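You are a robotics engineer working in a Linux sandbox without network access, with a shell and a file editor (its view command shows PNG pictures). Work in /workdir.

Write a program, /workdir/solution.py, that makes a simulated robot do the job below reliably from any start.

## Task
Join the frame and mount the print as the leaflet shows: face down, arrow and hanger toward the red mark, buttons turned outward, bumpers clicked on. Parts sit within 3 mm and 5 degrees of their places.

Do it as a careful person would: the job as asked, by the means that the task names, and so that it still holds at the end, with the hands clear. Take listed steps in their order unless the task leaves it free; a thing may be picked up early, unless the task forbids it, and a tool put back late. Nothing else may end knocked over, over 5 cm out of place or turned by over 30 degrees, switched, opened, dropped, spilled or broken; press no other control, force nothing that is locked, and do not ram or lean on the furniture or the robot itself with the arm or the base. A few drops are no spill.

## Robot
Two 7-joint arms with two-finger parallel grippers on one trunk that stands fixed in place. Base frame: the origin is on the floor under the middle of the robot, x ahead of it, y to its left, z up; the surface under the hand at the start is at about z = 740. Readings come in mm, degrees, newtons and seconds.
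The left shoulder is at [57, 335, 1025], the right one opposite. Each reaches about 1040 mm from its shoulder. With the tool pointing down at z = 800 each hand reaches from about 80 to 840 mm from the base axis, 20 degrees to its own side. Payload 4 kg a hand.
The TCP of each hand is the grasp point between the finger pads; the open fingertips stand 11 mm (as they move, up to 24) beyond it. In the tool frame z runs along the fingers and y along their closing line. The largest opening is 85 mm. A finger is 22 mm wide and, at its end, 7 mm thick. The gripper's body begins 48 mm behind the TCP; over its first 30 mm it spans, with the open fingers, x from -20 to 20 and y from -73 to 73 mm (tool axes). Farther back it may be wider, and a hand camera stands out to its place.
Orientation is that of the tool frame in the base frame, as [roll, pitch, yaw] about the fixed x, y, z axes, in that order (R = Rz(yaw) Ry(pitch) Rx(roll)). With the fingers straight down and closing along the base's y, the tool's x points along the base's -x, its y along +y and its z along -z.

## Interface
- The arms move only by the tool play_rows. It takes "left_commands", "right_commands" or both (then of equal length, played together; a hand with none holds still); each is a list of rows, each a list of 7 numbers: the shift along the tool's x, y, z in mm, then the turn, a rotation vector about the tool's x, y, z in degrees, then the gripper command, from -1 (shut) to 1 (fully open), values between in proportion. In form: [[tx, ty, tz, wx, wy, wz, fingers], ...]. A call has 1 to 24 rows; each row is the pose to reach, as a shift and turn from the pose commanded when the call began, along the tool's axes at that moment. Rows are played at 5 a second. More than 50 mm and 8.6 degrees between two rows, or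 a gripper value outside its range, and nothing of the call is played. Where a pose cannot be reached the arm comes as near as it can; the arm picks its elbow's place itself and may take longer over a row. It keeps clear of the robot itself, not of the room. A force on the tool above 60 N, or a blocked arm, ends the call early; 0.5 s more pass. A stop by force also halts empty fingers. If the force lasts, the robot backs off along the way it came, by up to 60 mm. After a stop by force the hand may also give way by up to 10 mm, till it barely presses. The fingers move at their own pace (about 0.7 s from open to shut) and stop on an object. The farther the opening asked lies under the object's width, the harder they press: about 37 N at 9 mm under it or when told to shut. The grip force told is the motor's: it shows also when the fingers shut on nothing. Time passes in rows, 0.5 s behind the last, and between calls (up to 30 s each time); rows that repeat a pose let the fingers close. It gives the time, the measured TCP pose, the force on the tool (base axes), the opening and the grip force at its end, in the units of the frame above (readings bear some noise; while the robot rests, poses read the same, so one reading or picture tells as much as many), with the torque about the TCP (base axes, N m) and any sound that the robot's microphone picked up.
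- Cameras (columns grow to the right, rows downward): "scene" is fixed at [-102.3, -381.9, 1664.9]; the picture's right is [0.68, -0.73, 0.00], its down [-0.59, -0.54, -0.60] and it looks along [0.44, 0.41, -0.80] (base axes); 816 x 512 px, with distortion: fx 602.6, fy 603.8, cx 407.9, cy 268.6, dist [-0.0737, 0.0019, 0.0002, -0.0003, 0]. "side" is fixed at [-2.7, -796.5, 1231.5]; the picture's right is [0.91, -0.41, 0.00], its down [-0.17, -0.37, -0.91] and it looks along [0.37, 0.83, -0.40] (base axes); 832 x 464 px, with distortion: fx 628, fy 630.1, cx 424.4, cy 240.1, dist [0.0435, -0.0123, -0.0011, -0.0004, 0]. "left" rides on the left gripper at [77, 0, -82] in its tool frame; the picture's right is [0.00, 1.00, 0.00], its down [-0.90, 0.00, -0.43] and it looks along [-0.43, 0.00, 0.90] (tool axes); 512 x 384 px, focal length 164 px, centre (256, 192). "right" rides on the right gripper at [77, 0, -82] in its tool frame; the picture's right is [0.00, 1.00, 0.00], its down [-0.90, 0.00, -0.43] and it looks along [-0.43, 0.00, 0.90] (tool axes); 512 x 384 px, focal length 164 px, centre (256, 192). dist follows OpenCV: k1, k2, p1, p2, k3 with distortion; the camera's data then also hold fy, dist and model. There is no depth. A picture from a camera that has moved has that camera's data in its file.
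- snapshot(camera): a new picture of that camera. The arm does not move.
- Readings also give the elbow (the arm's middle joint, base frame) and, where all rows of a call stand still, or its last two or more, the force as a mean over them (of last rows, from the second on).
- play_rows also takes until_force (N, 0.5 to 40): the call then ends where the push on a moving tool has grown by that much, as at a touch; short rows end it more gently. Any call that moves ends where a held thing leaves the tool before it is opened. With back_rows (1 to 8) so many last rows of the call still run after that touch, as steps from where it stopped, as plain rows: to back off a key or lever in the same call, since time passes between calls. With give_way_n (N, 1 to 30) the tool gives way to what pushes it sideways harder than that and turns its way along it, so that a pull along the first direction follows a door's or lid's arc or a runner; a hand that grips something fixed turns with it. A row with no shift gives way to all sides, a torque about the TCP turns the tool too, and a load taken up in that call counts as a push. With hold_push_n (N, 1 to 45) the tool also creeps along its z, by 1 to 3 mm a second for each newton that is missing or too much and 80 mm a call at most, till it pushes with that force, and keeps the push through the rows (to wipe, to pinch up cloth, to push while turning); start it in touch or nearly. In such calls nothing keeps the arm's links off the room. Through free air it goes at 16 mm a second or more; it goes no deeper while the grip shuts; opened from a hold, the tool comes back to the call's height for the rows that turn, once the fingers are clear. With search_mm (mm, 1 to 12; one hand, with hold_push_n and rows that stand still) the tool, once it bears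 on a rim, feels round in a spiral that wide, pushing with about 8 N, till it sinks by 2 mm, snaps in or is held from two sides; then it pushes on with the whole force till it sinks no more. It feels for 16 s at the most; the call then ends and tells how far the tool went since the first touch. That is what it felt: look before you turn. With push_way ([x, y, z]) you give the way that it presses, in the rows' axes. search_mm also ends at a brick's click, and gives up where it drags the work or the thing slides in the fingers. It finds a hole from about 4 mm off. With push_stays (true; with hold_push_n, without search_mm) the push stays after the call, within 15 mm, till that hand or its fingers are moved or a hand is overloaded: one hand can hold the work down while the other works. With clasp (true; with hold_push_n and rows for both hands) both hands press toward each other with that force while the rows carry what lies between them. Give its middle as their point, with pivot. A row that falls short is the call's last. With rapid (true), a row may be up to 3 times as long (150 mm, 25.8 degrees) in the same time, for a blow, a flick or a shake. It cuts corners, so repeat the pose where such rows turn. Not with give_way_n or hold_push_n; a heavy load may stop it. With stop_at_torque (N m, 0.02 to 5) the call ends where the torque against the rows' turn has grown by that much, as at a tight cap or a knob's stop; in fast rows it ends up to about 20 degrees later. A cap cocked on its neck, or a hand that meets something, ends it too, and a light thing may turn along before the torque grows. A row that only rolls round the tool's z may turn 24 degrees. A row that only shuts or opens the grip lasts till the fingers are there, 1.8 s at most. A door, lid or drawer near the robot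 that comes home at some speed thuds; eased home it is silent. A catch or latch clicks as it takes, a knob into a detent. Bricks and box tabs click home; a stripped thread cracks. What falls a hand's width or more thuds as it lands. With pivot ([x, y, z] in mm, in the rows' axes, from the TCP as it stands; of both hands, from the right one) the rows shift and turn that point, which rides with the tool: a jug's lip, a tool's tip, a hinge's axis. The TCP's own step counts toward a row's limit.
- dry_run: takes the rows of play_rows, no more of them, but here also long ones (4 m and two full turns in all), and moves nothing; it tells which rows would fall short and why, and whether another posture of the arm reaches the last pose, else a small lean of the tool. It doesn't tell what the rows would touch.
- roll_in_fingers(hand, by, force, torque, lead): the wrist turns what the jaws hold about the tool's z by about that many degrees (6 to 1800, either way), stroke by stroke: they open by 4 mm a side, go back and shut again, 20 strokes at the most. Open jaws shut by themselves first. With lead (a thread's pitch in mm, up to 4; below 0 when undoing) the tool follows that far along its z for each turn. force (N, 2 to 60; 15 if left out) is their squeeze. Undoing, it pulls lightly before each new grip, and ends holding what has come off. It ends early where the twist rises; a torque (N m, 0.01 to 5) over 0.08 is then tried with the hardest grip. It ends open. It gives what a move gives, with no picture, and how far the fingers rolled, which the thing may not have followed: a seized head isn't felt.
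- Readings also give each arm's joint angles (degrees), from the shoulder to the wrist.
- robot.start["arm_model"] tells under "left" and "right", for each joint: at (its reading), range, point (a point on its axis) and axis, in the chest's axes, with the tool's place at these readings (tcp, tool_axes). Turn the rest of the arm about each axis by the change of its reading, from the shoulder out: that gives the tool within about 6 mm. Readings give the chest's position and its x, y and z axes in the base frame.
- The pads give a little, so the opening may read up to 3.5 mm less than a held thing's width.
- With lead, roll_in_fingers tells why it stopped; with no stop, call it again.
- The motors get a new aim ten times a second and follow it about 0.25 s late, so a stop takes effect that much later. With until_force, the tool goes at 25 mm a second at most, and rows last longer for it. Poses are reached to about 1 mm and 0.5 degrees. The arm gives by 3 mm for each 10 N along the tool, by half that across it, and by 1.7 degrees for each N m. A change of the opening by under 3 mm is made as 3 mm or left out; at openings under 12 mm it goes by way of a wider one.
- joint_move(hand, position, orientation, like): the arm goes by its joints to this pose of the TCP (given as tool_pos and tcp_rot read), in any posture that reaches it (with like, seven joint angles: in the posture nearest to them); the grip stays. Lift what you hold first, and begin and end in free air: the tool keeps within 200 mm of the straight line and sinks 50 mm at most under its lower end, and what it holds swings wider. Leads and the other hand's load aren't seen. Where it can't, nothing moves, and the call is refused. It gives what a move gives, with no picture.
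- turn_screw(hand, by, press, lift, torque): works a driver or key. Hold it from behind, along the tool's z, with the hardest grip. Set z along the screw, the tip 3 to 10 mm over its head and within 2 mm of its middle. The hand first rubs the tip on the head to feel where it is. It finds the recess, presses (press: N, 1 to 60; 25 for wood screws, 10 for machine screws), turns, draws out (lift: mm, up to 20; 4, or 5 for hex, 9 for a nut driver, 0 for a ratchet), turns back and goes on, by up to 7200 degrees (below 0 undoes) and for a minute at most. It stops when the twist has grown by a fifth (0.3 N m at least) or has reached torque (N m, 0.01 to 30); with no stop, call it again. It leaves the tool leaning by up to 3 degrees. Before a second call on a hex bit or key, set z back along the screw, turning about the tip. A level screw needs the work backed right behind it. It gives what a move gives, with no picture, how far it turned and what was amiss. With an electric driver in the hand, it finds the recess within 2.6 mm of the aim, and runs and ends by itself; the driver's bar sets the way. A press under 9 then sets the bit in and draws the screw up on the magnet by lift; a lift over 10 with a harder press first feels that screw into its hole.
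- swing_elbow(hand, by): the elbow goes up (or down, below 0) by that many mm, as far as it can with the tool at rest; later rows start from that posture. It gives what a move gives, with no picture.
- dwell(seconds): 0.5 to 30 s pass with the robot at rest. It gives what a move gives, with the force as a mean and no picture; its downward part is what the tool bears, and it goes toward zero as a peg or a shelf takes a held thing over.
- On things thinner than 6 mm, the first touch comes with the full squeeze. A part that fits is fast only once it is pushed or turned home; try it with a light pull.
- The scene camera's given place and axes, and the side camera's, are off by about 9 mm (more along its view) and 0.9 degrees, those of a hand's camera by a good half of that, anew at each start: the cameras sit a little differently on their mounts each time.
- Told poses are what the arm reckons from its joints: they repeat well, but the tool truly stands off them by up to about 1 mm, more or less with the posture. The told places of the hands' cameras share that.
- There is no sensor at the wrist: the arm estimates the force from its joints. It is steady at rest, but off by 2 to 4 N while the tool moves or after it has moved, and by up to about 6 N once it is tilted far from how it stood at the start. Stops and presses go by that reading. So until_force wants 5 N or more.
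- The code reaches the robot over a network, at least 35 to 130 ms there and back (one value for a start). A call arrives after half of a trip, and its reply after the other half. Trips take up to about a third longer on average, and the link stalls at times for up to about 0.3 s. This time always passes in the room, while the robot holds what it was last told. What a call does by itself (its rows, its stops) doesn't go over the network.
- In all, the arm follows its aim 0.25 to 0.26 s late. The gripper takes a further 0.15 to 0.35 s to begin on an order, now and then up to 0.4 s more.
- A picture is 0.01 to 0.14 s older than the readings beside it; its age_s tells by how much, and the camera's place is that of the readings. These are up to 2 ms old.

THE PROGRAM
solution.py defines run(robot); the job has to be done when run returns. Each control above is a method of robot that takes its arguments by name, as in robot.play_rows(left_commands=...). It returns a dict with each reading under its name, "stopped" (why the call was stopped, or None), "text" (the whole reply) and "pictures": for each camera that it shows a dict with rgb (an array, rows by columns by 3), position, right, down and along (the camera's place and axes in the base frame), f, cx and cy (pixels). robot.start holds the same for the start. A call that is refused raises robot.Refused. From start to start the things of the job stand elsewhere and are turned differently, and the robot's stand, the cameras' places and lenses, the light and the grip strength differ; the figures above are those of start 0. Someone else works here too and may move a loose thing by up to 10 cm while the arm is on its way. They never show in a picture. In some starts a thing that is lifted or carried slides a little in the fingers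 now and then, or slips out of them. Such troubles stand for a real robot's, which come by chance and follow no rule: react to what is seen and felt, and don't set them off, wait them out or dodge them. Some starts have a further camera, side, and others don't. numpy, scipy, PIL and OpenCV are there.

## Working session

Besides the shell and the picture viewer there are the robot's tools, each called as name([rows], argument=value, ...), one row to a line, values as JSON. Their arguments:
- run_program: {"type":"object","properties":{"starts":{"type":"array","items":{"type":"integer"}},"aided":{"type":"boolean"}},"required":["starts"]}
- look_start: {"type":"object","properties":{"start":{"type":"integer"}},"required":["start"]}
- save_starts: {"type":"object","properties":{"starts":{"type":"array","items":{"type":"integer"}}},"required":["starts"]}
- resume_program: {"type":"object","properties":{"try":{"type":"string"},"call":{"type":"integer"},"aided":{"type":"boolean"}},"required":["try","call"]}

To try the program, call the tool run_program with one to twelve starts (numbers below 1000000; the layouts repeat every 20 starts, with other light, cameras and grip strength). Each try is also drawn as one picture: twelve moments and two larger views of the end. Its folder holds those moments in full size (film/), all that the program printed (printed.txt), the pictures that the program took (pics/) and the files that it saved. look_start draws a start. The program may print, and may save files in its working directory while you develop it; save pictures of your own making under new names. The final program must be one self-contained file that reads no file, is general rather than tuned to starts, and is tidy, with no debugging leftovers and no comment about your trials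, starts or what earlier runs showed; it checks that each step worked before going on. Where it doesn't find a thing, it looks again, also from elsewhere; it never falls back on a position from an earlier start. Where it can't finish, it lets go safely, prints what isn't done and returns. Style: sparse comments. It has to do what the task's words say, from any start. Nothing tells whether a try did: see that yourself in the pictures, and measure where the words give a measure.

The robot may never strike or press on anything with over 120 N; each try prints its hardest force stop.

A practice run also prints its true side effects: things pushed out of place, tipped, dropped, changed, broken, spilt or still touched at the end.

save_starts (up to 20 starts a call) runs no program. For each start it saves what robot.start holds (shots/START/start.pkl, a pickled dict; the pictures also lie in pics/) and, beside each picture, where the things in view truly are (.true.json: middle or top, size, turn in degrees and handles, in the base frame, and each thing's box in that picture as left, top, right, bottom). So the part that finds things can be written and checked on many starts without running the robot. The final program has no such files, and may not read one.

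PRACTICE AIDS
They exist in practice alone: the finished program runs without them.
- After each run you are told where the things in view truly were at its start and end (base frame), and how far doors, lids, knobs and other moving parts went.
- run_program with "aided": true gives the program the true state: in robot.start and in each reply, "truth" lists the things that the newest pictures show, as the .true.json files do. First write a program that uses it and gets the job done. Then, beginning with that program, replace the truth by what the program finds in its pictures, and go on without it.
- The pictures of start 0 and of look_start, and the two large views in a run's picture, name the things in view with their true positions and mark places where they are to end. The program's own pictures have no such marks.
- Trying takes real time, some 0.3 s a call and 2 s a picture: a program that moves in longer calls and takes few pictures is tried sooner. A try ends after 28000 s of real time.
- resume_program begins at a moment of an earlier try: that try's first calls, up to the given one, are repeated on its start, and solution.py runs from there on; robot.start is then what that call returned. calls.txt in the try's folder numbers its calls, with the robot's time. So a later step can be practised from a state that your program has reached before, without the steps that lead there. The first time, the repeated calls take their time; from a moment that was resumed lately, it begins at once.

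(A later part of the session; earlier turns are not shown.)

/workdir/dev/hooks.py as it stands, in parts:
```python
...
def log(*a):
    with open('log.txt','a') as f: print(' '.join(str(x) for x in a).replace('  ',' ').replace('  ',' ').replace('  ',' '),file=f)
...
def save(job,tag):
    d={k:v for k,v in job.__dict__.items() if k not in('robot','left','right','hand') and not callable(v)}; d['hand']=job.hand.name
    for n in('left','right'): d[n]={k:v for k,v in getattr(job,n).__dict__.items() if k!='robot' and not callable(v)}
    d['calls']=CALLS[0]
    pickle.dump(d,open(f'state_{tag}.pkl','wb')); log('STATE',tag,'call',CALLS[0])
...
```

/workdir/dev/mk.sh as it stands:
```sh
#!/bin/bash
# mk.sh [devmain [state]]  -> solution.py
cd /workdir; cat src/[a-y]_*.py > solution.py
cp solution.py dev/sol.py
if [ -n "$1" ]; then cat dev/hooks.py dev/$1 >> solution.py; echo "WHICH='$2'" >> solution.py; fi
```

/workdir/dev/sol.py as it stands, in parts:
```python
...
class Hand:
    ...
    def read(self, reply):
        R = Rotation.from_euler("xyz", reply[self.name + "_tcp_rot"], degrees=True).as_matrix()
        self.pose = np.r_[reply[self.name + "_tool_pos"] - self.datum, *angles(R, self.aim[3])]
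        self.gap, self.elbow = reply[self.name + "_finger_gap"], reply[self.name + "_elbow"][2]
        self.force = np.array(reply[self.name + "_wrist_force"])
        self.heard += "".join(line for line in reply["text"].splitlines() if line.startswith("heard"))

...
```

View /workdir/runs/063_start108/film.png

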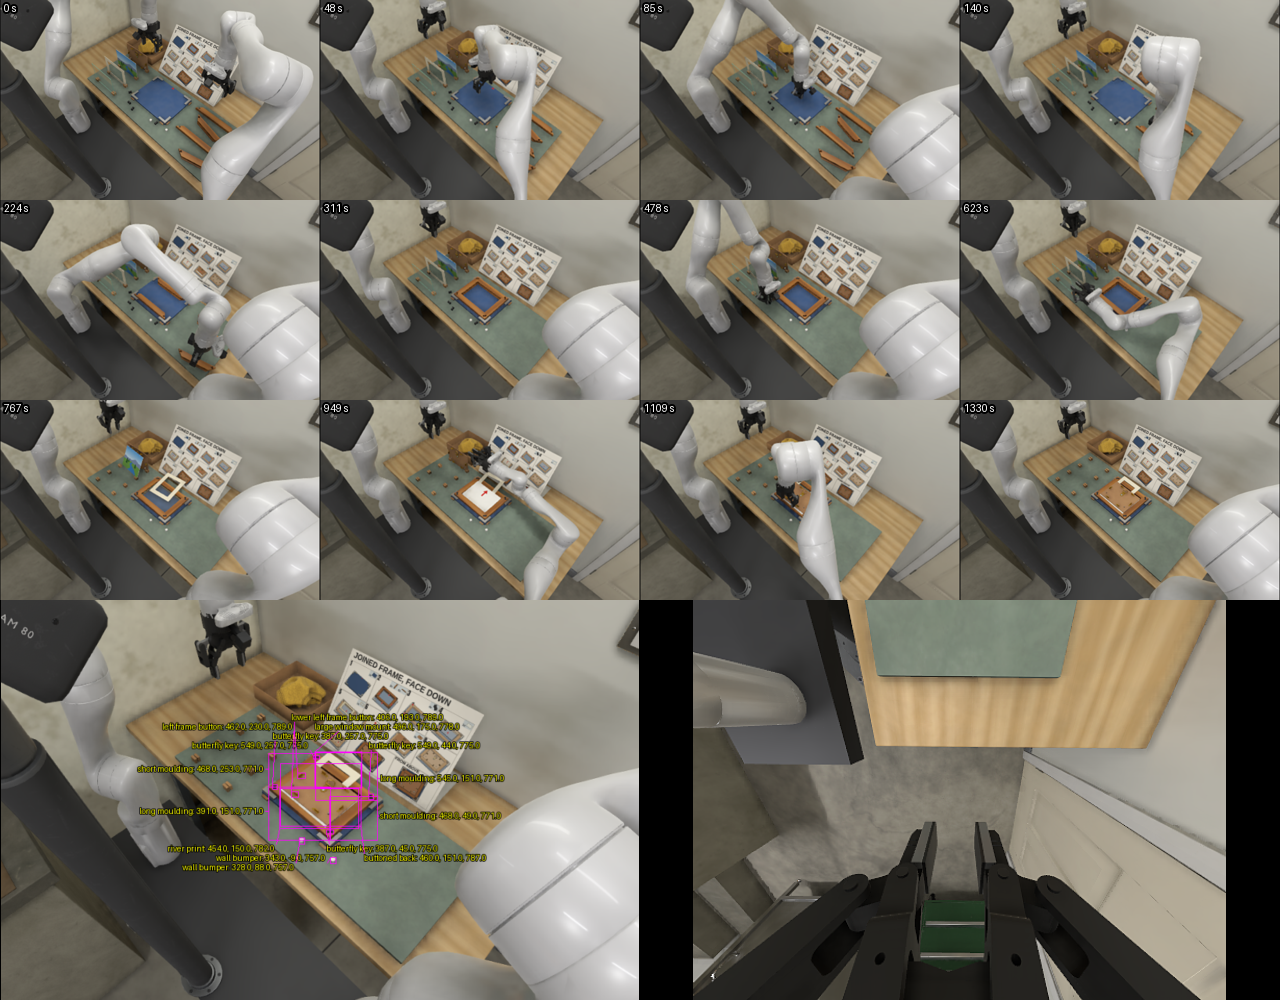

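```bash
cd /workdir && sed -n 477,523p runs/063_start108/log.txt | cut -c1-260; ls runs/063_start108/film runs/063_start108/pics | head -100 | tr '\n' ' '
```

```text
STATE 6 call 469
#470 r [467.03 131.35 880. -89.9 0. 0. ] err [-0.03 -0.65 -0.4 0.4 0. -0.1 ] gap 85.3 el 1297 F [ 0.8 -0.2 0.1] T [-0.05 0.15 -0.05] q [46 50 -6 61 5 70 39]
VIEW 60 right [466.48 131.3 879.6 -89.6 0. -0.1 ]
jig [ 0.24 -0.08 0. 0.09] 0.8863636363636364
#473 r [467.24 151.27 940. -89.81 0. 0. ] err [-0.04 0.53 0.9 0.31 -0.2 0.1 ] gap 26.4 el 1296 F [-0.7 0.6 -0.7] T [-0.2 -0.06 -0.07] q [47 50 -7 48 5 82 38]
#475 r [389.67 301.35 935. -89.81 90. 0.3 ] err [ 1.33 0.35 0.4 -0.29 0.2 -0.45] gap 26.4 el 975 F [-0.4 -0.8 4.3] T [-0.8 0.3 -0.16] q [ 5 98 -80 100 37 -19 61]
#477 r [389.62 316.35 855. -89.81 90. 0.3 ] err [ 0.88 0.25 -0.3 -0.21 0.2 -0.3 ] gap 26.4 el 936 F [0. 0.3 4.1] T [-0.71 0.23 -0.12] q [ 8 103 -72 94 61 -22 42]
#478 r [389.53 346.35 855. -89.81 90. 0.3 ] err [-0.03 0.15 0.7 -0.23 0.09 -0.3 ] gap 26.4 el 937 F [-0.5 0.1 3.7] T [-0.65 0.27 -0.25] {'until_force': 7} q [ 12 103 -74 89 60 -22 41]
#479 r [389.53 346.35 855. -89.81 90. 0.3 ] err [-1.13 0.35 0.4 -0.44 0.2 -0.14] gap 1.7 el 937 F [-2.7 0.3 3.8] T [-0.63 0.41 -0.28] {'bears': True} q [ 12 103 -74 89 60 -22 40]
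edge 1.7
#480 r [389.53 346.35 905. -89.81 90. 0.3 ] err [ 0.77 -0.25 0.3 -0.15 -0.08 -0.14] gap 1.7 el 994 F [-0.7 -0.1 3.6] T [-0.61 0.26 -0.23] q [ 12 95 -72 92 52 -23 42]
#481 r [390.22 136.02 955. -89.81 90. 0.3 ] err [-0.02 -0.12 0.1 -0.19 0. -0.3 ] gap 1.7 el 1026 F [0.4 0.7 3.7] T [-0.75 0.36 0. ] q [-18 91 -74 120 56 -18 41]
#483 r [ 505.5 71.4 930. -179.81 75. 0.25] err [ 0.2 0.2 -0.7 -0.17 0.1 -0.08] gap 1.7 el 1181 F [-1.4 0.6 2.9] T [-0.65 0.18 -0.35] q [-21 69 -58 103 -60 26 51]
#484 r [ 513.87 59.52 905.63 -186.19 65.17 5.49] err [ 0.03 -1.12 0.07 -0.28 0.02 0.06] gap 1.7 el 1244 F [-0.8 0.4 2.1] T [-0.55 0.05 -0.24] q [-13 59 -44 97 -53 37 28]
#485 r [ 513.87 59.52 873.63 -186.19 65.17 5.49] err [-0.27 0.38 -0.03 -0.15 0.01 -0.05] gap 1.7 el 1217 F [-0.6 1. 2.7] T [-0.59 0.03 -0.2 ] q [-13 64 -44 97 -53 34 32]

#486 r [ 513.87 59.52 856.63 -186.19 65.17 5.49] err [-0.57 0.18 -0.33 -0.15 0.01 -0.05] gap 1.7 el 1202 F [-1.9 0.8 2.6] T [-0.58 0.02 -0.38] {'bears': True} q [-13 66 -44 97 -53 33 34]
#487 r [ 523.37 59.56 856.63 -186.19 65.17 5.49] err [-0.17 0.24 0.67 -0.15 0.01 -0.05] gap 1.7 el 1202 F [-0.5 1.3 2.1] T [-0.59 0.1 -0.23] {'bears': True} q [-12 66 -43 94 -52 35 32]
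#488 r [ 508.54 59.51 853.16 -179.81 65. 0.21] err [-0.34 -0.01 0.74 -0.05 0.5 0.07] gap 1.7 el 1180 F [-0.6 0.4 4.2] T [-0.4 0.13 -0.34] {'bears': True} q [-17 69 -52 102 -55 22 48]
#489 r [ 506.52 67.5 851.16 -179.81 65. 0.21] err [-0.32 0.4 0.24 -0.02 0.6 0.23] gap 1.7 el 1175 F [-1.2 -0.3 5.1] T [-0.34 0.23 -0.24] {'bears': True} q [-16 70 -52 102 -56 21 48]
#490 r [ 506.02 67.5 848.66 -179.81 65. 0.21] err [-0.12 0.1 0.54 -0.02 0.6 0.23] gap 2.0 el 1171 F [-0.4 -0.9 5.2] T [-0.2 0.26 -0.24] {'bears': True} q [-17 70 -52 102 -56 21 49]
#491 r [ 506.02 67.5 848.66 -179.81 65. 0.21] err [-0.32 0.4 0.14 -0.12 -0.1 0.12] gap 40.0 el 1176 F [0. 0.2 3.5] T [-0.57 0.12 -0.15] {'bears': True} q [-16 70 -52 102 -56 21 48]
#492 r [ 505.52 67.08 833.67 -179.81 58. 0.19] err [ 0.58 0.02 0.13 -0.09 0.2 -0.09] gap 40.0 el 1211 F [-0.2 0.3 2.1] T [-0.42 0.16 -0.14] {'bears': True} q [-12 64 -47 102 -54 20 43]
#493 r [ 505.51 68.01 819.09 -179.81 48. 0.16] err [-0.61 0.99 0.01 0.14 0.1 -0.22] gap 40.0 el 1263 F [-0.4 0.6 2.4] T [-0.46 0.12 -0.2 ] {'bears': True} q [ -1 56 -36 100 -52 22 31]
#494 r [ 505.5 72.89 810.8 -179.81 30. 0.1 ] err [ 0.1 0.11 -0.1 0.04 0.3 -0.08] gap 40.0 el 1313 F [-1.3 1.8 1. ] T [-0.38 -0.05 -0.19] {'bears': True} q [ 23 47 -10 93 -39 32 3]
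#495 r [ 505.48 76.84 804.89 -179.81 15. 0.05] err [-0.28 0.56 2. 0.02 0. -0.09] gap 40.0 el 1308 F [-0.8 0.1 4.3] T [-0.19 0.07 -0.13] {'bears': True} q [ 40 48 7 82 -26 44 -18]
#496 r [ 505.48 78.4 804.74 -179.81 0. 0. ] err [-0.28 -0.4 -0.04 -0.19 0. -0.1 ] gap 40.0 el 1275 F [ 0.8 -0.1 0.4] T [-0.06 0.16 -0.21] {'bears': True} q [ 51 53 17 69 -16 60 -32]
#497 r [ 505.48 78.4 801.74 -179.81 0. 0. ] err [ 0.32 0.2 1.26 -0.09 0.2 -0.2 ] gap 40.0 el 1274 F [0.1 1.3 3.2] T [-0.23 -0.09 -0.18] {'bears': True} q [ 51 54 17 69 -16 59 -32]
#498 r [ 505.47 82.4 801.74 -179.81 0. 0. ] err [ 0.23 -1. 0.96 -0.19 -0.2 -0.1 ] gap 40.3 el 1271 F [-0.3 -1.1 3.6] T [-0.27 -0.02 -0.17] {'bears': True} q [ 51 54 17 68 -16 60 -32]
#499 r [ 505.47 82.4 835. -179.81 0. 0. ] err [-0.37 0.5 0.4 -0.19 0.1 -0.1 ] gap 40.0 el 1286 F [ 0.1 -0.1 0.1] T [-0.18 0.08 -0.07] q [ 51 51 18 67 -15 64 -33]
#500 r [ 467.24 151.27 835. -179.81 0. 0. ] err [-0.24 0.13 0.3 -0.19 -0. -0.2 ] gap 40.0 el 1266 F [-0.2 -0.8 0.3] T [ 0.01 -0.07 -0.03] q [ 57 55 18 60 -15 68 -41]
#501 r [ 467.24 151.27 835. -179.81 0. 0. ] err [-0.74 0.13 -0.1 -0.09 0.1 -0.1 ] gap 40.0 el 1267 F [-0.8 -1.1 0.1] T [ 0.07 -0.09 0.04] q [ 57 55 18 60 -15 67 -41]
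#502 r [ 417.24 151.11 818.6 -179.81 0. 0. ] err [-0.04 -0.31 -0.6 0.31 -0.1 0.1 ] gap 40.0 el 1282 F [-1.1 1. 0.8] T [-0.17 -0.06 -0.03] q [ 62 52 19 70 -17 61 -42]
#503 r [ 417.23 151.02 818.42 -179.72 -0.03 0.03] err [-0.23 0.08 -0.22 0.12 -0.07 0.07] gap 0.0 el 1282 F [-0.5 -0.1 -0.3] T [-0.1 0.06 -0.03] {'bears': True} q [ 62 52 19 70 -17 61 -42]
#504 r [ 417.24 151.11 787.6 -179.81 0. 0. ] err [ 0.06 0.19 4.9 0.21 -0.1 0.1 ] gap 0.0 el 1271 F [ 0. -0.1 1.4] T [-0.27 0.19 -0.09] {'until_force': 6} TOUCH q [ 62 54 18 70 -17 58 -42]
#505 r [ 417.24 151.11 787.6 -179.81 0. 0. ] err [ 0.06 -0.01 4.9 0.21 0. 0. ] gap 0.0 el 1271 F [-0.6 -0.5 2.1] T [-0.23 0.17 -0.07] {'until_force': 6} TOUCH q [ 62 54 18 71 -17 58 -42]
felt -2.1000000000000227
#506 r [ 417.3 151.1 818.6 -179.81 0. 0. ] err [-0.1 0. 0.1 -0.29 0.1 -0. ] gap 0.0 el 1283 F [-0.7 0.8 0. ] T [-0.23 0.07 -0.14] q [ 62 52 18 70 -17 61 -42]
#507 r [ 505.49 75.4 818.6 -179.81 0. 0. ] err [-0.29 0. -0.1 -0.19 0.1 0.2 ] gap 0.0 el 1281 F [-0.5 0.4 0.4] T [-0.25 0.09 0. ] q [ 50 52 17 69 -16 61 -32]
#508 r [ 505.4 75.4 818.57 -179.87 0.03 0.06] err [-0.2 -0.2 -0.07 -0.23 -0.03 -0.06] gap 0.0 el 1281 F [-0.2 0.4 0.4] T [-0.26 0.13 0. ] {'bears': True} q [ 51 52 18 69 -16 61 -32]
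#509 r [ 505.49 75.4 787.6 -179.81 0. 0. ] err [-0.69 0. 4.8 -0.29 -0. 0. ] gap 0.0 el 1270 F [-0.3 0.5 1.3] T [-0.28 0.14 -0.07] {'until_force': 6} TOUCH q [ 50 54 17 70 -16 58 -32]
#510 r [ 505.49 75.4 787.6 -179.81 0. 0. ] err [ 0.11 -0.3 4.7 0.21 0. 0. ] gap 0.0 el 1270 F [-0.5 0.3 0.8] T [-0.33 0.09 -0.09] {'until_force': 6} TOUCH q [ 50 54 17 70 -16 58 -31]
felt -2.2999999999999545
#511 r [ 505.6 75.1 835. -179.81 0. 0. ] err [-0.4 -0.7 -0.1 -0.29 0.1 -0.2 ] gap 0.0 el 1290 F [-0.5 -0.5 -0.6] T [-0.03 0. -0.12] q [ 51 51 17 69 -15 63 -32]
STATE 5 call 511
#512 r [467.3 131.27 880. -89.81 0. 0. ] err [-0.5 0.93 -1.1 -0.09 -0.1 0.1 ] gap 85.3 el 1296 F [-0.1 -0.2 0.8] T [-0.11 0.04 -0.07] q [46 50 -5 60 4 70 39]
VIEW 61 right [466.5 132.56 879.23 -90. -0.1 -0. ]
runs/063_start108/film: 00_0s.png 01_48s.png 02_85s.png 03_140s.png 04_224s.png 05_311s.png 06_478s.png 07_623s.png 08_767s.png 09_949s.png 10_1109s.png 11_1330s.png  runs/063_start108/pics: 000_left.json 000_left.png 000_right.json 000_right.png 000_scene.json 000_scene.png 000_side.json 000_side.png 006_right.json 006_right.png 010_right.json 010_right.png 021_right.json 021_right.png 025_right.json 025_right.png 030_right.json 030_right.png 033_right.json 033_right.png 037_right.json 037_right.png 041_right.json 041_right.png 045_right.json 045_right.png 050_right.json 050_right.png 053_right.json 053_right.png 057_right.json 057_right.png 063_left.json 063_left.png 074_left.json 074_left.png 078_left.json 078_left.png 083_left.json 083_left.png 086_left.json 086_left.png 090_left.json 090_left.png 094_left.json 094_left.png 097_left.json 097_left.png 101_left.json 101_left.png 104_left.json 104_left.png 110_right.json 110_right.png 115_right.json 115_right.png 123_right.json 123_right.png 144_right.json 144_right.png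 147_right.json 147_right.png 156_right.json 156_right.png 178_left.json 178_left.png 182_left.json 182_left.png 193_left.json 193_left.png 212_right.json 212_right.png 215_right.json 215_right.png 225_right.json 225_right.png 241_right.json 241_right.png 247_left.json 247_left.png 251_left.json 251_left.png 257_left.json 257_left.png 267_left.json 
```

```bash
cd /workdir && grep -n "STATE" runs/063_start101/log.txt runs/063_start100/log.txt; awk '/STATE 6/,/STATE 5/' runs/063_start100/log.txt | cut -c1-200
```

```text
runs/063_start101/log.txt:57:STATE 9 call 69
runs/063_start101/log.txt:168:STATE 8 call 179
runs/063_start101/log.txt:490:STATE 7 call 461
runs/063_start101/log.txt:536:STATE 6 call 505
runs/063_start101/log.txt:657:STATE 5 call 613
runs/063_start101/log.txt:715:STATE 4 call 668
runs/063_start101/log.txt:758:STATE 3 call 709
runs/063_start101/log.txt:866:STATE 2 call 817
runs/063_start101/log.txt:960:STATE 1 call 899
runs/063_start100/log.txt:57:STATE 9 call 69
runs/063_start100/log.txt:168:STATE 8 call 181
runs/063_start100/log.txt:441:STATE 7 call 423
runs/063_start100/log.txt:487:STATE 6 call 467
runs/063_start100/log.txt:531:STATE 5 call 509
runs/063_start100/log.txt:589:STATE 4 call 564
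runs/063_start100/log.txt:632:STATE 3 call 605
runs/063_start100/log.txt:731:STATE 2 call 704
runs/063_start100/log.txt:830:STATE 1 call 791
STATE 6 call 467
#468 r [417.66 30.46 880. -89.8 0. 0. ] err [ 0.34 0.24 -0.9 0.2 -0.3 -0.1 ] gap 85.2 el 1362 F [ 1.1 -0.7 -1. ] T [ 0.09 0.01 -0.02] q [ 39 37 -11 88 8 57 39]
VIEW 54 right [418.08 30.82 878.67 -89.6 -0.2 -0.1 ]
jig [-0.12 0.04 0. -0.02] 0.9626865671641791
#471 r [417.48 50.49 940. -89.83 0. 0. ] err [ 0.42 0.01 -0.8 0.23 0. -0.2 ] gap 25.6 el 1373 F [ 0.2 -1.8 -0.7] T [ 0.31 -0.03 0. ] q [ 40 34 -11 80 7 67 38]
#473 r [339.55 200.44 935. -89.83 90. 0.27] err [ 0.35 0.06 0.9 -0.47 -0. -0.74] gap 25.6 el 942 F [ 0.5 -2.6 -0.5] T [ 0.18 -0.24 0.26] q [ -8 102 -80 121 20 -25 85]
#475 r [339.51 215.44 855. -89.83 90. 0.27] err [-1.01 0.66 0.7 0.03 -0. 0.04] gap 25.6 el 923 F [ 0.6 -0.8 -1.2] T [ 0.34 -0.26 0.18] q [ -5 105 -68 114 50 -28 60]
#476 r [339.41 245.44 855. -89.83 90. 0.27] err [-0.11 0.56 0.9 0.03 -0. 0.04] gap 25.6 el 926 F [ 1.1 -1.6 0.2] T [ 0.15 -0.29 0.3 ] {'until_force': 7} q [ 0 104 -69 110 48 -28 60]
#477 r [339.41 245.44 855. -89.83 90. 0.27] err [-0.91 0.66 1.1 -0.26 -0.11 0.2 ] gap 1.6 el 926 F [-0.8 -1.6 0.3] T [ 0.17 -0.12 0.3 ] {'bears': True} q [ 0 104 -69 110 48 -28 60]
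edge 1.6
#478 r [339.41 245.44 905. -89.83 90. 0.27] err [ 0.19 0.16 1.6 0.03 -0. 0.04] gap 1.6 el 984 F [-2.4 -1. -2.3] T [ 0.56 -0.32 -0.4 ] q [ 0 96 -70 114 41 -31 59]
#479 r [340.05 35.26 955. -89.83 90. 0.27] err [ 0.65 0.94 -0.1 -0.04 -0.07 0.04] gap 1.6 el 987 F [-0.4 -1.5 -0.9] T [ 0.35 -0.15 0.01] q [-36 96 -75 134 48 -12 56]
#481 r [ 455.72 -29.39 930. -179.83 75. 0.23] err [ 0.58 0.59 -0.8 0.15 -0. 0.33] gap 1.6 el 1204 F [-1.1 0.4 -0.5] T [ 0.15 -0.29 -0.15] q [-35 66 -56 115 -57 31 55]
#482 r [ 464.08 -41.27 905.63 -186.21 65.18 5.48] err [ 0.52 0.27 -1.03 -0.1 0. 0.13] gap 1.6 el 1262 F [ 0.4 -1.5 0.7] T [ 0.23 -0.07 0.17] q [-28 56 -45 109 -50 40 35]
#483 r [ 464.08 -41.27 873.63 -186.21 65.18 5.48] err [ 0.12 -0.93 -0.43 -0.15 0.11 -0.05] gap 1.6 el 1234 F [-0.4 -1.4 -1.5] T [ 0.31 -0.12 -0.02] q [-28 61 -44 109 -50 37 39]

#484 r [ 464.08 -41.27 856.63 -186.21 65.18 5.48] err [ 0.02 -0.13 -0.33 -0.21 0.11 0. ] gap 1.6 el 1218 F [-0.9 -1.8 1. ] T [ 0.17 -0.18 -0.05] {'bears': True} q [-27 63 -44 109 -50 36 41]
#485 r [ 473.58 -41.24 856.63 -186.21 65.18 5.48] err [-0.88 0.64 -0.23 0.22 0.07 0.63] gap 1.6 el 1219 F [-2. -1.2 -1.3] T [ 0.3 -0.02 0.14] {'bears': True} q [-26 63 -43 107 -49 38 39]
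#486 r [ 458.76 -41.29 853.16 -179.83 65. 0.2 ] err [-0.06 -0.91 0.04 -0.17 -0.1 -0.2 ] gap 1.6 el 1198 F [-1.1 -0.5 -2. ] T [ 0.49 -0.08 -0.12] {'bears': True} q [-32 66 -51 115 -52 25 54]
#487 r [ 456.73 -33.29 851.16 -179.83 65. 0.2 ] err [ 0.07 -0.31 -0.06 -0.17 0. -0.2 ] gap 1.6 el 1191 F [ 0.4 -0.3 -0.6] T [ 0.39 -0.29 0.1 ] {'bears': True} q [-32 67 -52 115 -53 23 55]
#488 r [ 456.23 -33.29 848.66 -179.83 65. 0.2 ] err [ 0.37 -0.01 -0.06 -0.17 0.1 -0.2 ] gap 1.6 el 1187 F [-1.1 -1.3 0.6] T [ 0.48 -0.4 -0.06] {'bears': True} q [-32 68 -52 115 -53 23 55]
#489 r [ 456.23 -33.29 848.66 -179.83 65. 0.2 ] err [ 0.37 -0.01 -0.06 -0.17 0.1 -0.2 ] gap 40.0 el 1187 F [-1.1 -1. 0.2] T [ 0.39 -0.39 -0.09] {'bears': True} q [-32 68 -52 115 -53 23 55]
#490 r [ 455.73 -33.71 833.67 -179.83 58. 0.18] err [-0.03 0.11 0.33 -0.28 0. -0.05] gap 40.0 el 1222 F [-0.3 -1.5 -0.1] T [ 0.25 -0.27 0.16] {'bears': True} q [-27 63 -49 115 -53 20 51]
#491 r [ 455.73 -32.78 819.09 -179.83 48. 0.15] err [ 0.17 -0.22 0.01 0.13 0.1 0.11] gap 40.0 el 1274 F [ 0.1 -2.5 -1.2] T [ 0.4 -0.15 0.02] {'bears': True} q [-18 54 -41 114 -52 20 42]
#492 r [ 455.71 -27.9 810.8 -179.83 30. 0.09] err [-0.31 0.3 0.1 -0.03 0.3 0.2 ] gap 40.0 el 1344 F [-0.6 -1.9 1.7] T [ 0.41 -0.15 0.16] {'bears': True} q [ 8 41 -18 110 -42 25 17]
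#493 r [ 455.7 -23.96 804.89 -179.83 15. 0.05] err [ 0.1 -0.34 1.5 -0.09 -0.2 0.08] gap 40.4 el 1354 F [-0.4 -0.7 3.2] T [-0.03 0.06 0.27] {'bears': True} q [ 32 38 3 103 -28 34 -7]
#494 r [ 455.7 -22.39 804.74 -179.83 0. 0. ] err [ 0.5 -0.01 0.06 0.03 0.1 0.1 ] gap 40.0 el 1335 F [ 1. -0.1 0.3] T [-0.07 -0.13 0.1 ] {'bears': True} q [ 48 42 16 94 -16 46 -24]
#495 r [ 455.7 -22.39 801.74 -179.83 0. 0. ] err [ 0. -0.01 1.16 0.03 0.1 0. ] gap 40.0 el 1334 F [0.6 0.2 3.3] T [-0.08 -0.1 0.13] {'bears': True} q [ 48 42 16 94 -16 46 -24]
#496 r [ 455.69 -18.39 801.74 -179.83 0. 0. ] err [ 0.61 -1.21 0.96 0.03 -0.1 -0. ] gap 40.4 el 1333 F [ 1.2 -2. 4. ] T [-0.05 -0.06 0.06] {'bears': True} q [ 48 43 16 94 -15 46 -25]
#497 r [ 455.69 -18.39 835. -179.83 0. 0. ] err [-0.19 0.19 -0.7 0.03 0.2 0. ] gap 40.0 el 1347 F [1.6 0. 0. ] T [ 0.09 0.03 -0.11] q [ 49 40 17 92 -14 50 -26]
#498 r [ 417.48 50.49 835. -179.83 0. 0. ] err [ 0.62 -0.09 -0.2 -0.07 -0.1 -0.1 ] gap 40.0 el 1337 F [ 1.1 -0.1 0.6] T [ 0.07 -0.01 0.19] q [ 57 42 17 88 -14 52 -35]
#499 r [ 417.48 50.49 835. -179.83 0. 0. ] err [0.02 0.41 0.3 0.03 0.1 0. ] gap 40.0 el 1338 F [ 0.4 -0.1 -0.1] T [ 0.05 -0.12 0.23] q [ 57 42 17 88 -14 52 -35]
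#500 r [ 367.48 50.34 818.6 -179.83 0. 0. ] err [-0.18 0.36 0.7 0.03 0.1 -0.1 ] gap 40.0 el 1347 F [ 1.7 -2.5 -0.8] T [ 0.47 0.31 -0.05] q [ 62 40 18 96 -16 46 -37]
#501 r [ 367.42 50.45 818.81 -179.82 0.03 -0.03] err [-0.12 -0.15 -0.31 0.02 -0.23 0.33] gap 0.0 el 1346 F [ 2.7 -0.7 -0.9] T [0.08 0.5 0.07] {'bears': True} q [ 62 40 18 96 -16 47 -37]
#502 r [ 367.48 50.34 787.6 -179.83 0. 0. ] err [-0.08 -0.34 6.6 0.03 -0.2 0.3 ] gap 0.0 el 1334 F [ 1.4 -0.2 0.8] T [0.04 0.18 0.19] {'until_force': 6} TOUCH q [ 62 42 17 97 -17 44 -36]
#503 r [ 367.48 50.34 787.6 -179.83 0. 0. ] err [ 0.12 -0.14 6.6 0.03 -0.1 0.3 ] gap 0.0 el 1334 F [ 1.4 0.5 -0.2] T [-0.04 0.12 0.12] {'until_force': 6} TOUCH q [ 62 42 17 97 -17 44 -36]
felt -0.39999999999997726
#504 r [ 367.6 50.2 818.6 -179.83 0. 0. ] err [ 0.3 -0.5 0. 0.03 0.3 -0.2 ] gap 0.0 el 1347 F [ 2.1 -1.1 0.4] T [0.25 0.06 0. ] q [ 62 40 18 97 -16 46 -37]
#505 r [ 455.71 -25.39 818.6 -179.83 0. 0. ] err [-0.71 -0.01 0.2 0.13 0.4 0. ] gap 0.0 el 1343 F [ 1.2 -0.3 -0.2] T [0.12 0.06 0.06] q [ 48 41 16 94 -15 47 -24]
#506 r [ 455.49 -25.4 818.66 -179.79 0.12 0. ] err [-0.69 -0.1 0.14 -0.01 0.08 -0.1 ] gap 0.0 el 1343 F [ 1.3 -0.3 0.3] T [0.09 0.13 0.01] {'bears': True} q [ 48 40 17 94 -15 47 -25]
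#507 r [ 455.71 -25.39 787.6 -179.83 0. 0. ] err [-0.31 -0.01 6.2 0.03 0.2 -0.1 ] gap 0.0 el 1331 F [ 1.6 -1.3 1.6] T [0.12 0. 0.08] {'until_force': 6} TOUCH q [ 47 43 16 95 -16 44 -24]
#508 r [ 455.71 -25.39 787.6 -179.83 0. -0. ] err [-0.21 0.09 6.3 0.03 0.3 -0.2 ] gap 0.0 el 1331 F [ 2.3 -0.6 -0.3] T [-0.03 0.14 0.04] {'until_force': 6} TOUCH q [ 47 43 16 95 -16 44 -24]
felt -0.7000000000000455
#509 r [ 455.5 -25.3 835. -179.83 0. 0. ] err [ 0.4 -0.2 0.2 0.13 -0.4 -0.1 ] gap 0.0 el 1349 F [ 1.3 -0.4 -2.3] T [-0.01 -0.02 0.15] q [ 48 39 17 93 -14 50 -26]
STATE 5 call 509
```

```bash
cd /workdir && ls runs/063_start108/pics | tr '\n' ' ' | tail -c 1500; sed -n 470,515p runs/063_start108/calls.txt | cut -c1-150; python3 -c "
from PIL import Image
a=Image.open('runs/063_start108/film/08_767s.png'); print(a.size)
b=Image.open('runs/063_start108/pics/514_right.png')
w=Image.new('RGB',(1400,768)); w.paste(a.crop((250,130,550,400)).resize((800,720),Image.LANCZOS),(0,0)); w.paste(b.resize((600,450)),(800,0)); w.save('view/a.png')"
```

```text
t.png 078_left.json 078_left.png 083_left.json 083_left.png 086_left.json 086_left.png 090_left.json 090_left.png 094_left.json 094_left.png 097_left.json 097_left.png 101_left.json 101_left.png 104_left.json 104_left.png 110_right.json 110_right.png 115_right.json 115_right.png 123_right.json 123_right.png 144_right.json 144_right.png 147_right.json 147_right.png 156_right.json 156_right.png 178_left.json 178_left.png 182_left.json 182_left.png 193_left.json 193_left.png 212_right.json 212_right.png 215_right.json 215_right.png 225_right.json 225_right.png 241_right.json 241_right.png 247_left.json 247_left.png 251_left.json 251_left.png 257_left.json 257_left.png 267_left.json 267_left.png 279_left.json 279_left.png 300_left.json 300_left.png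 307_right.json 307_right.png 312_left.json 312_left.png 323_left.json 323_left.png 334_left.json 334_left.png 356_left.json 356_left.png 362_right.json 362_right.png 367_left.json 367_left.png 375_left.json 375_left.png 386_left.json 386_left.png 406_left.json 406_left.png 409_left.json 409_left.png 415_left.json 415_left.png 420_left.json 420_left.png 434_left.json 434_left.png 439_left.json 439_left.png 446_left.json 446_left.png 457_left.json 457_left.png 479_right.json 479_right.png 522_right.json 522_right.png 566_right.json 566_right.png 586_left.json 586_left.png 589_left.json 589_left.png 592_left.json 592_left.png 595_left.json 595_left.png 686_right.json 686_right.png 689_right.json 689_right.png 692_right.json 692_right.png 470 677.8 s play_rows
471 678.9 s dwell
472 679.0 s snapshot
473 681.1 s play_rows
474 682.8 s joint_move
475 686.0 s play_rows
476 687.5 s swing_elbow
477 688.9 s play_rows
478 690.7 s play_rows
479 692.1 s play_rows
480 693.5 s play_rows
481 695.4 s play_rows
482 699.1 s swing_elbow
483 702.7 s play_rows
484 703.9 s play_rows
485 704.7 s play_rows
486 706.5 s play_rows
487 708.1 s play_rows
488 709.9 s play_rows
489 711.5 s play_rows
490 712.5 s play_rows
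491 713.9 s play_rows
492 715.3 s play_rows
493 716.5 s play_rows
494 718.1 s play_rows
495 719.5 s play_rows
496 720.9 s play_rows
497 721.8 s play_rows
498 723.0 s play_rows
499 723.8 s play_rows
500 724.9 s play_rows
501 725.7 s play_rows
502 726.9 s play_rows
503 728.3 s play_rows
504 731.3 s play_rows
505 732.5 s play_rows
506 733.3 s play_rows
507 734.5 s play_rows
508 735.3 s play_rows
509 738.3 s play_rows
510 739.6 s play_rows
511 740.6 s play_rows
512 744.1 s play_rows
513 745.2 s dwell
514 745.3 s snapshot
515 748.0 s play_rows
(640, 400)Traceback (most recent call last):
  File "<string>", line 4, in <module>
    b=Image.open('runs/063_start108/pics/514_right.png')
    fp = builtins.open(filename, "rb")
FileNotFoundError: [Errno 2] No such file or directory: 'runs/063_start108/pics/514_right.png'
```

View /workdir/view/a.png

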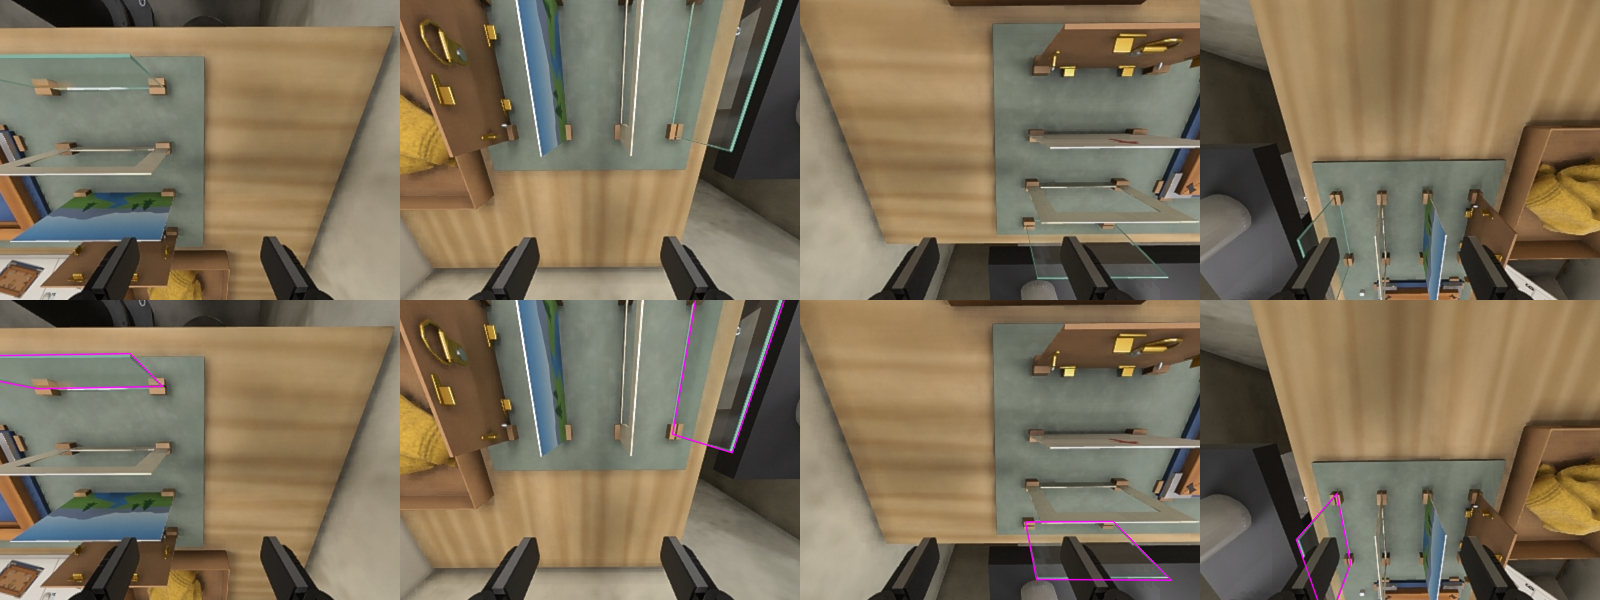

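```bash
cd /workdir && python3 -c "
from PIL import Image
a=Image.open('runs/063_start108/film/08_767s.png'); print(a.size)
b=Image.open('runs/063_start108/pics/522_right.png')
w=Image.new('RGB',(1300,540)); w.paste(a.crop((170,90,400,290)).resize((620,540),Image.LANCZOS),(0,0)); w.paste(b.resize((680,510)),(620,0)); w.save('view/a.png')"
cat > dev/t13.py <<'E'
def run(robot):
    o=robot.snapshot(camera='scene'); print(robot.start['time_s'],[(t['name'][:9],t['centre'],t.get('yaw'),t.get('tilt')) for t in o['truth'] if 'mount' in t['name']], o.get('right_tool_pos'))
    robot.snapshot(camera='right')
E
dev/mk.sh t13.py
```

```text
(640, 400)
```

View /workdir/view/a.png

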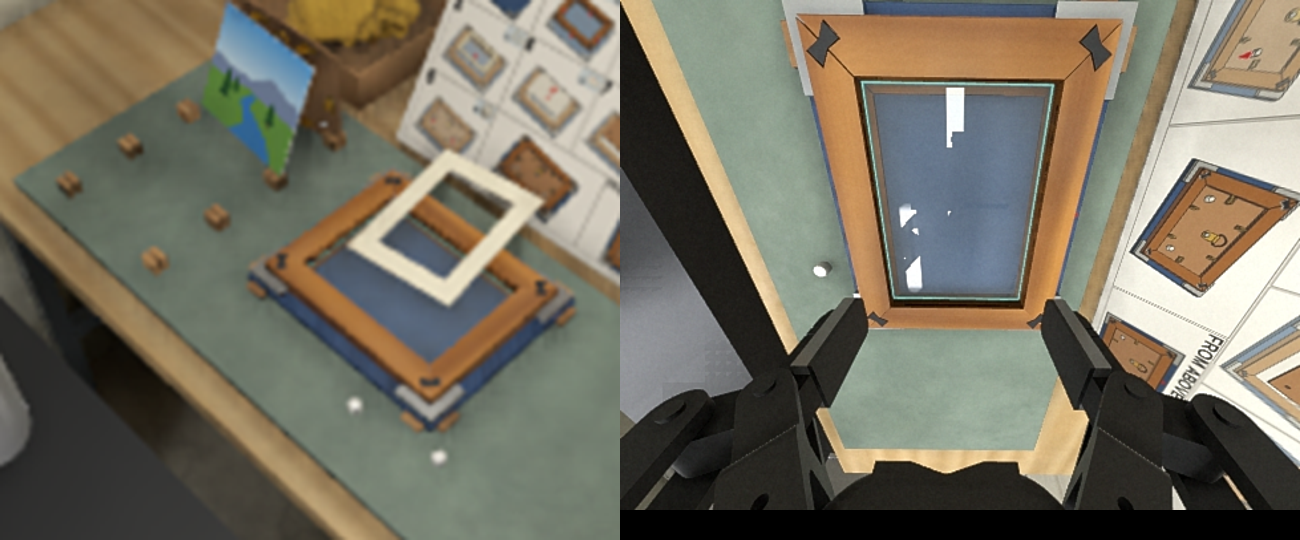

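resume_program(try="063_start108", call=483, aided=true)

```text
start 108: the program ran to its end; ended at 703 s after 2 calls; force stops 0; side effects: jf mount is still touched; picture: runs/064_start108/film.png
truly, at the start (base frame, mm): long moulding middle [565.0, -150.0, 761.0], turned -90.0 degrees; long moulding middle [405.0, -150.0, 761.0], turned -90.0 degrees; short moulding middle [486.0, -156.0, 761.0], turned 77.0 degrees; short moulding middle [314.0, -216.0, 761.0], turned 105.0 degrees; butterfly key middle [323.0, 254.0, 758.0], turned 88.0 degrees; butterfly key middle [375.0, 308.0, 758.0], turned -27.0 degrees; butterfly key middle [335.0, 56.0, 758.0], turned -3.0 degrees; butterfly key middle [309.0, 210.0, 758.0], turned -162.0 degrees; acrylic sheet middle [302.0, 445.0, 817.0], turned -90.0 degrees; large window mount middle [388.0, 445.0, 817.0], turned -90.0 degrees; river print middle [473.0, 445.0, 817.0], turned 90.0 degrees; buttoned back middle [557.0, 445.0, 817.0], turned -90.0 degrees; wall bumper middle [343.0, -9.0, 757.0], turned 177.0 degrees; wall bumper middle [328.0, 88.0, 757.0], turned -87.0 degrees; upper right frame button middle [554.0, 403.0, 871.0], turned to -0.0 degrees (shut 90.0, open 0.0); right frame button middle [555.0, 366.0, 815.0], turned to 0.0 degrees (shut 90.0, open 0.0)
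truly, at the end (base frame, mm): long moulding middle [390.0, 150.0, 771.0], turned -90.0 degrees; long moulding middle [545.0, 150.0, 771.0], turned 90.0 degrees; short moulding middle [468.0, 48.0, 771.0], turned 0.0 degrees; short moulding middle [468.0, 253.0, 771.0], turned 180.0 degrees; butterfly key middle [549.0, 44.0, 775.0], turned 45.0 degrees; butterfly key middle [387.0, 44.0, 775.0], turned -42.0 degrees; butterfly key middle [549.0, 256.0, 775.0], turned -45.0 degrees; butterfly key middle [386.0, 256.0, 775.0], turned -133.0 degrees; acrylic sheet middle [466.0, 152.0, 768.0], turned -90.0 degrees; large window mount middle [436.0, 164.0, 906.0], turned -90.0 degrees; river print middle [472.0, 445.0, 817.0], turned 90.0 degrees; buttoned back middle [557.0, 445.0, 817.0], turned -90.0 degrees; wall bumper middle [343.0, -9.0, 757.0], turned 177.0 degrees; wall bumper middle [328.0, 88.0, 757.0], turned -87.0 degrees; joining jig middle [467.0, 150.0, 761.0], turned -90.0 degrees; joining board middle [437.0, 150.0, 755.0], turned -90.0 degrees
truly, parts that move: upper right frame button turns from 90 (shut) to 0 (open) degrees: -0 at the start, -0 to -0 on the way, -0 at the end; right frame button turns from 90 (shut) to 0 (open) degrees: 0 at the start, 0 to 0 on the way, 0 at the end; upper left frame button turns from 90 (shut) to 0 (open) degrees: -0 at the start, -0 to -0 on the way, -0 at the end
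702.7 [('large win', [436.0, 163.0, 906.0], -90.0, 15)] None
```

```bash
cd /workdir && cat > dev/felt.py <<'E'
import glob,re,sys
for r in sorted(glob.glob('/workdir/runs/047_*')+glob.glob('/workdir/runs/063_*')):
    L=open(r+'/log.txt').read().split('\n'); out=[]; cur=[]
    for l in L:
        if l.startswith('felt'): cur.append(float(l.split()[1]))
        if l.startswith('STATE'):
            if l.split()[1] in '6543': out.append(' '.join('%5.1f'%c for c in cur[-2:]))
            cur=[]
    print(r[14:].ljust(14),' | '.join(out))
E
python3 dev/felt.py; cat dev/off.py dev/vw.py dev/ed.py
```

```text
047_start35     -0.1  -0.3 |  -0.5  -0.6
047_start41      0.2   0.3 |  -0.3  -0.1 |  -0.2  -0.2 |  -0.3  -0.3
047_start42      0.2   0.1 |  -0.6  -0.3 |  -0.2  -0.3 |  -0.5  -0.6
047_start44      0.3   0.2 |  -0.2  -0.2 |  -0.4  -0.3 |  -0.5  -0.4
047_start47    
047_start48      0.1   0.0 |  -0.7  -0.7 |  -0.4  -0.4 |  -0.8  -0.7
047_start50      0.2   0.2 |  -0.1  -0.4 |  -0.2  -0.5 |  -0.4  -0.5
047_start52    
047_start53     -0.1  -0.3 |  -2.1   0.9 |  -0.8  -0.7 |  -0.9  -0.8
047_start54    
047_start55     -0.3  -0.1 |  -0.7  -0.7
047_start56     -0.2   0.0 |  -0.6  -0.7 |  -0.6  -0.8 |  -0.7  -0.9
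063_start100     0.0  -0.1 |  -0.4  -0.7 |  -0.5  -0.6 |  -0.7  -0.6
063_start101     0.0   0.0 |  -0.4  -0.6 |  -0.6  -0.4 |  -0.5  -0.6
063_start102    -0.2   0.0 |  -0.8  -0.6 |  -0.8  -0.6 |  -0.9  -0.8
063_start103     0.0   0.1 |  -0.3  -0.3 |  -0.4  -0.4 |  -0.7  -0.7
063_start104     0.1   0.1 |  -0.5  -0.5 |  -0.5  -0.4 |  -0.6  -0.7
063_start105     0.2   0.2 |  -0.6  -0.6 |  -0.5  -0.6 |  -0.6  -0.5
063_start106     0.1  -0.2 |  -0.5  -0.4 |  -0.4  -0.3 |  -0.6  -0.5
063_start107    -0.2   0.1 |  -0.5  -0.6 |  -0.5  -0.6 |  -0.5  -0.5
063_start108    -0.1  -0.3 |  -2.1  -2.3 |   0.4   2.3
063_start109    -0.2   0.0 |  -0.7  -0.7 |  -0.7  -0.6 |  -0.7  -0.9
063_start110     0.1   0.1 |  -0.3  -0.4 |  -0.3  -0.4 |  -0.6  -0.5
063_start111    -0.3  -0.2 |  -0.6  -0.6 |  -0.8  -0.7 |  -0.7  -0.8
from sol import *; import vw, pickle, time, glob
np.set_printoptions(precision=2,suppress=True,linewidth=200)
class H: pass
def startv(s,name,mount=np.zeros(6)):
    class Rb: start=pickle.load(open(f'../shots/{s}/start.pkl','rb'))
    h=Hand(Rb,name); h.mount=mount; return View(Rb.start['pictures'][name],h)
def draw(v,lines=(),s=2,col=(0,255,255),im=None):
    if im is None: im=vw.up(np.clip(v.rgb,0,255).astype(np.uint8),s)
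    for L in lines:
        for a,b in (v.pix(L)+.5)*s-.5:
            if np.abs([a,b]).max()<1e4: cv2.line(im,tuple(np.round(a*16).astype(int)),tuple(np.round(b*16).astype(int)),col,1,cv2.LINE_AA,4)
    return im
def planim(v,at,half,res):
    im,seen,g=v.plan(v.rgb,np.array(at,float),half,res); return np.clip(im,0,255).astype(np.uint8)[::-1,::-1]
def rdir(run):
    if isinstance(run,tuple): return f'/workdir/runs/{run[0]:03d}_start{run[1]}'
    return sorted(glob.glob(f'/workdir/runs/{run:03d}_*'))[0]
def getv(run,k):
    if k<0: k=len(glob.glob(rdir(run)+'/v*.pkl'))+1+k
    d=pickle.load(open(rdir(run)+f'/v{k}.pkl','rb')); v=View.__new__(View); v.__dict__.update(d); v.rgb=v.rgb.astype(np.float32); v.free=v.free.astype(np.float32); return v
def state(run,tag): return pickle.load(open(rdir(run)+f'/state_{tag}.pkl','rb'))
def raw(v): return np.clip(v.rgb,0,255).astype(np.uint8)
import json
def truth(s):
    out={}
    for f in glob.glob(f'/workdir/shots/{s%20}/pics/*.true.json'):
        d=json.load(open(f)); d=d if isinstance(d,list) else [x for v in d.values() if isinstance(v,list) for x in v]
        for t in d: out[(t['name'],tuple(t.get('centre',t.get('top',[]))))]=t
    return list(out.values())
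import numpy as np, cv2, pickle
def load(p): return pickle.load(open(p,'rb'))
def proj(pic,P):
    d=np.asarray(P,float)-np.array(pic['position']); z=d@np.array(pic['along'])
    x=d@np.array(pic['right'])/z; y=d@np.array(pic['down'])/z
    if 'dist' in pic:
        k=pic['dist']; r2=x*x+y*y; f=1+k[0]*r2+k[1]*r2*r2
        x,y=x*f+2*k[2]*x*y+k[3]*(r2+2*x*x), y*f+k[2]*(r2+2*y*y)+2*k[3]*x*y
    return np.stack([pic['cx']+pic['f']*x,pic['cy']+pic.get('fy',pic['f'])*y],-1)
def rect(pic,o,ex,ey,w,h,s):
    j,i=np.meshgrid(np.arange(int(w*s))/s,np.arange(int(h*s))/s)
    P=np.array(o)+j[...,None]*np.array(ex)+i[...,None]*np.array(ey)
    uv=proj(pic,P).astype(np.float32)
    return cv2.remap(pic['rgb'],uv[...,0]-.5,uv[...,1]-.5,cv2.INTER_CUBIC)
def top(pic,cx,cy,z,w,h,s):
    "x up, y left"
    return rect(pic,[cx+h/2,cy+w/2,z],[0,-1,0],[-1,0,0],w,h,s)
def save(n,im): cv2.imwrite('/workdir/view/'+n+'.png',np.ascontiguousarray(im[...,::-1]))
def grid(ims,c):
    h=max(i.shape[0] for i in ims); w=max(i.shape[1] for i in ims)
    r=(len(ims)+c-1)//c; G=np.zeros((r*h,c*w,3),np.uint8)
    for k,i in enumerate(ims): G[k//c*h:k//c*h+i.shape[0],k%c*w:k%c*w+i.shape[1]]=i
    return G
def up(im,s): return cv2.resize(im,None,fx=s,fy=s,interpolation=cv2.INTER_CUBIC)
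def sub(f,a,b):
    f='/workdir/src/'+f; s=open(f).read(); assert s.count(a)==1,(f,a,s.count(a)); open(f,'w').write(s.replace(a,b))
def cut(f,a,b,new):
    f='/workdir/src/'+f; s=open(f).read(); i=s.index(a); j=s.index(b,i) if b else len(s); open(f,'w').write(s[:i]+new+s[j:])
```

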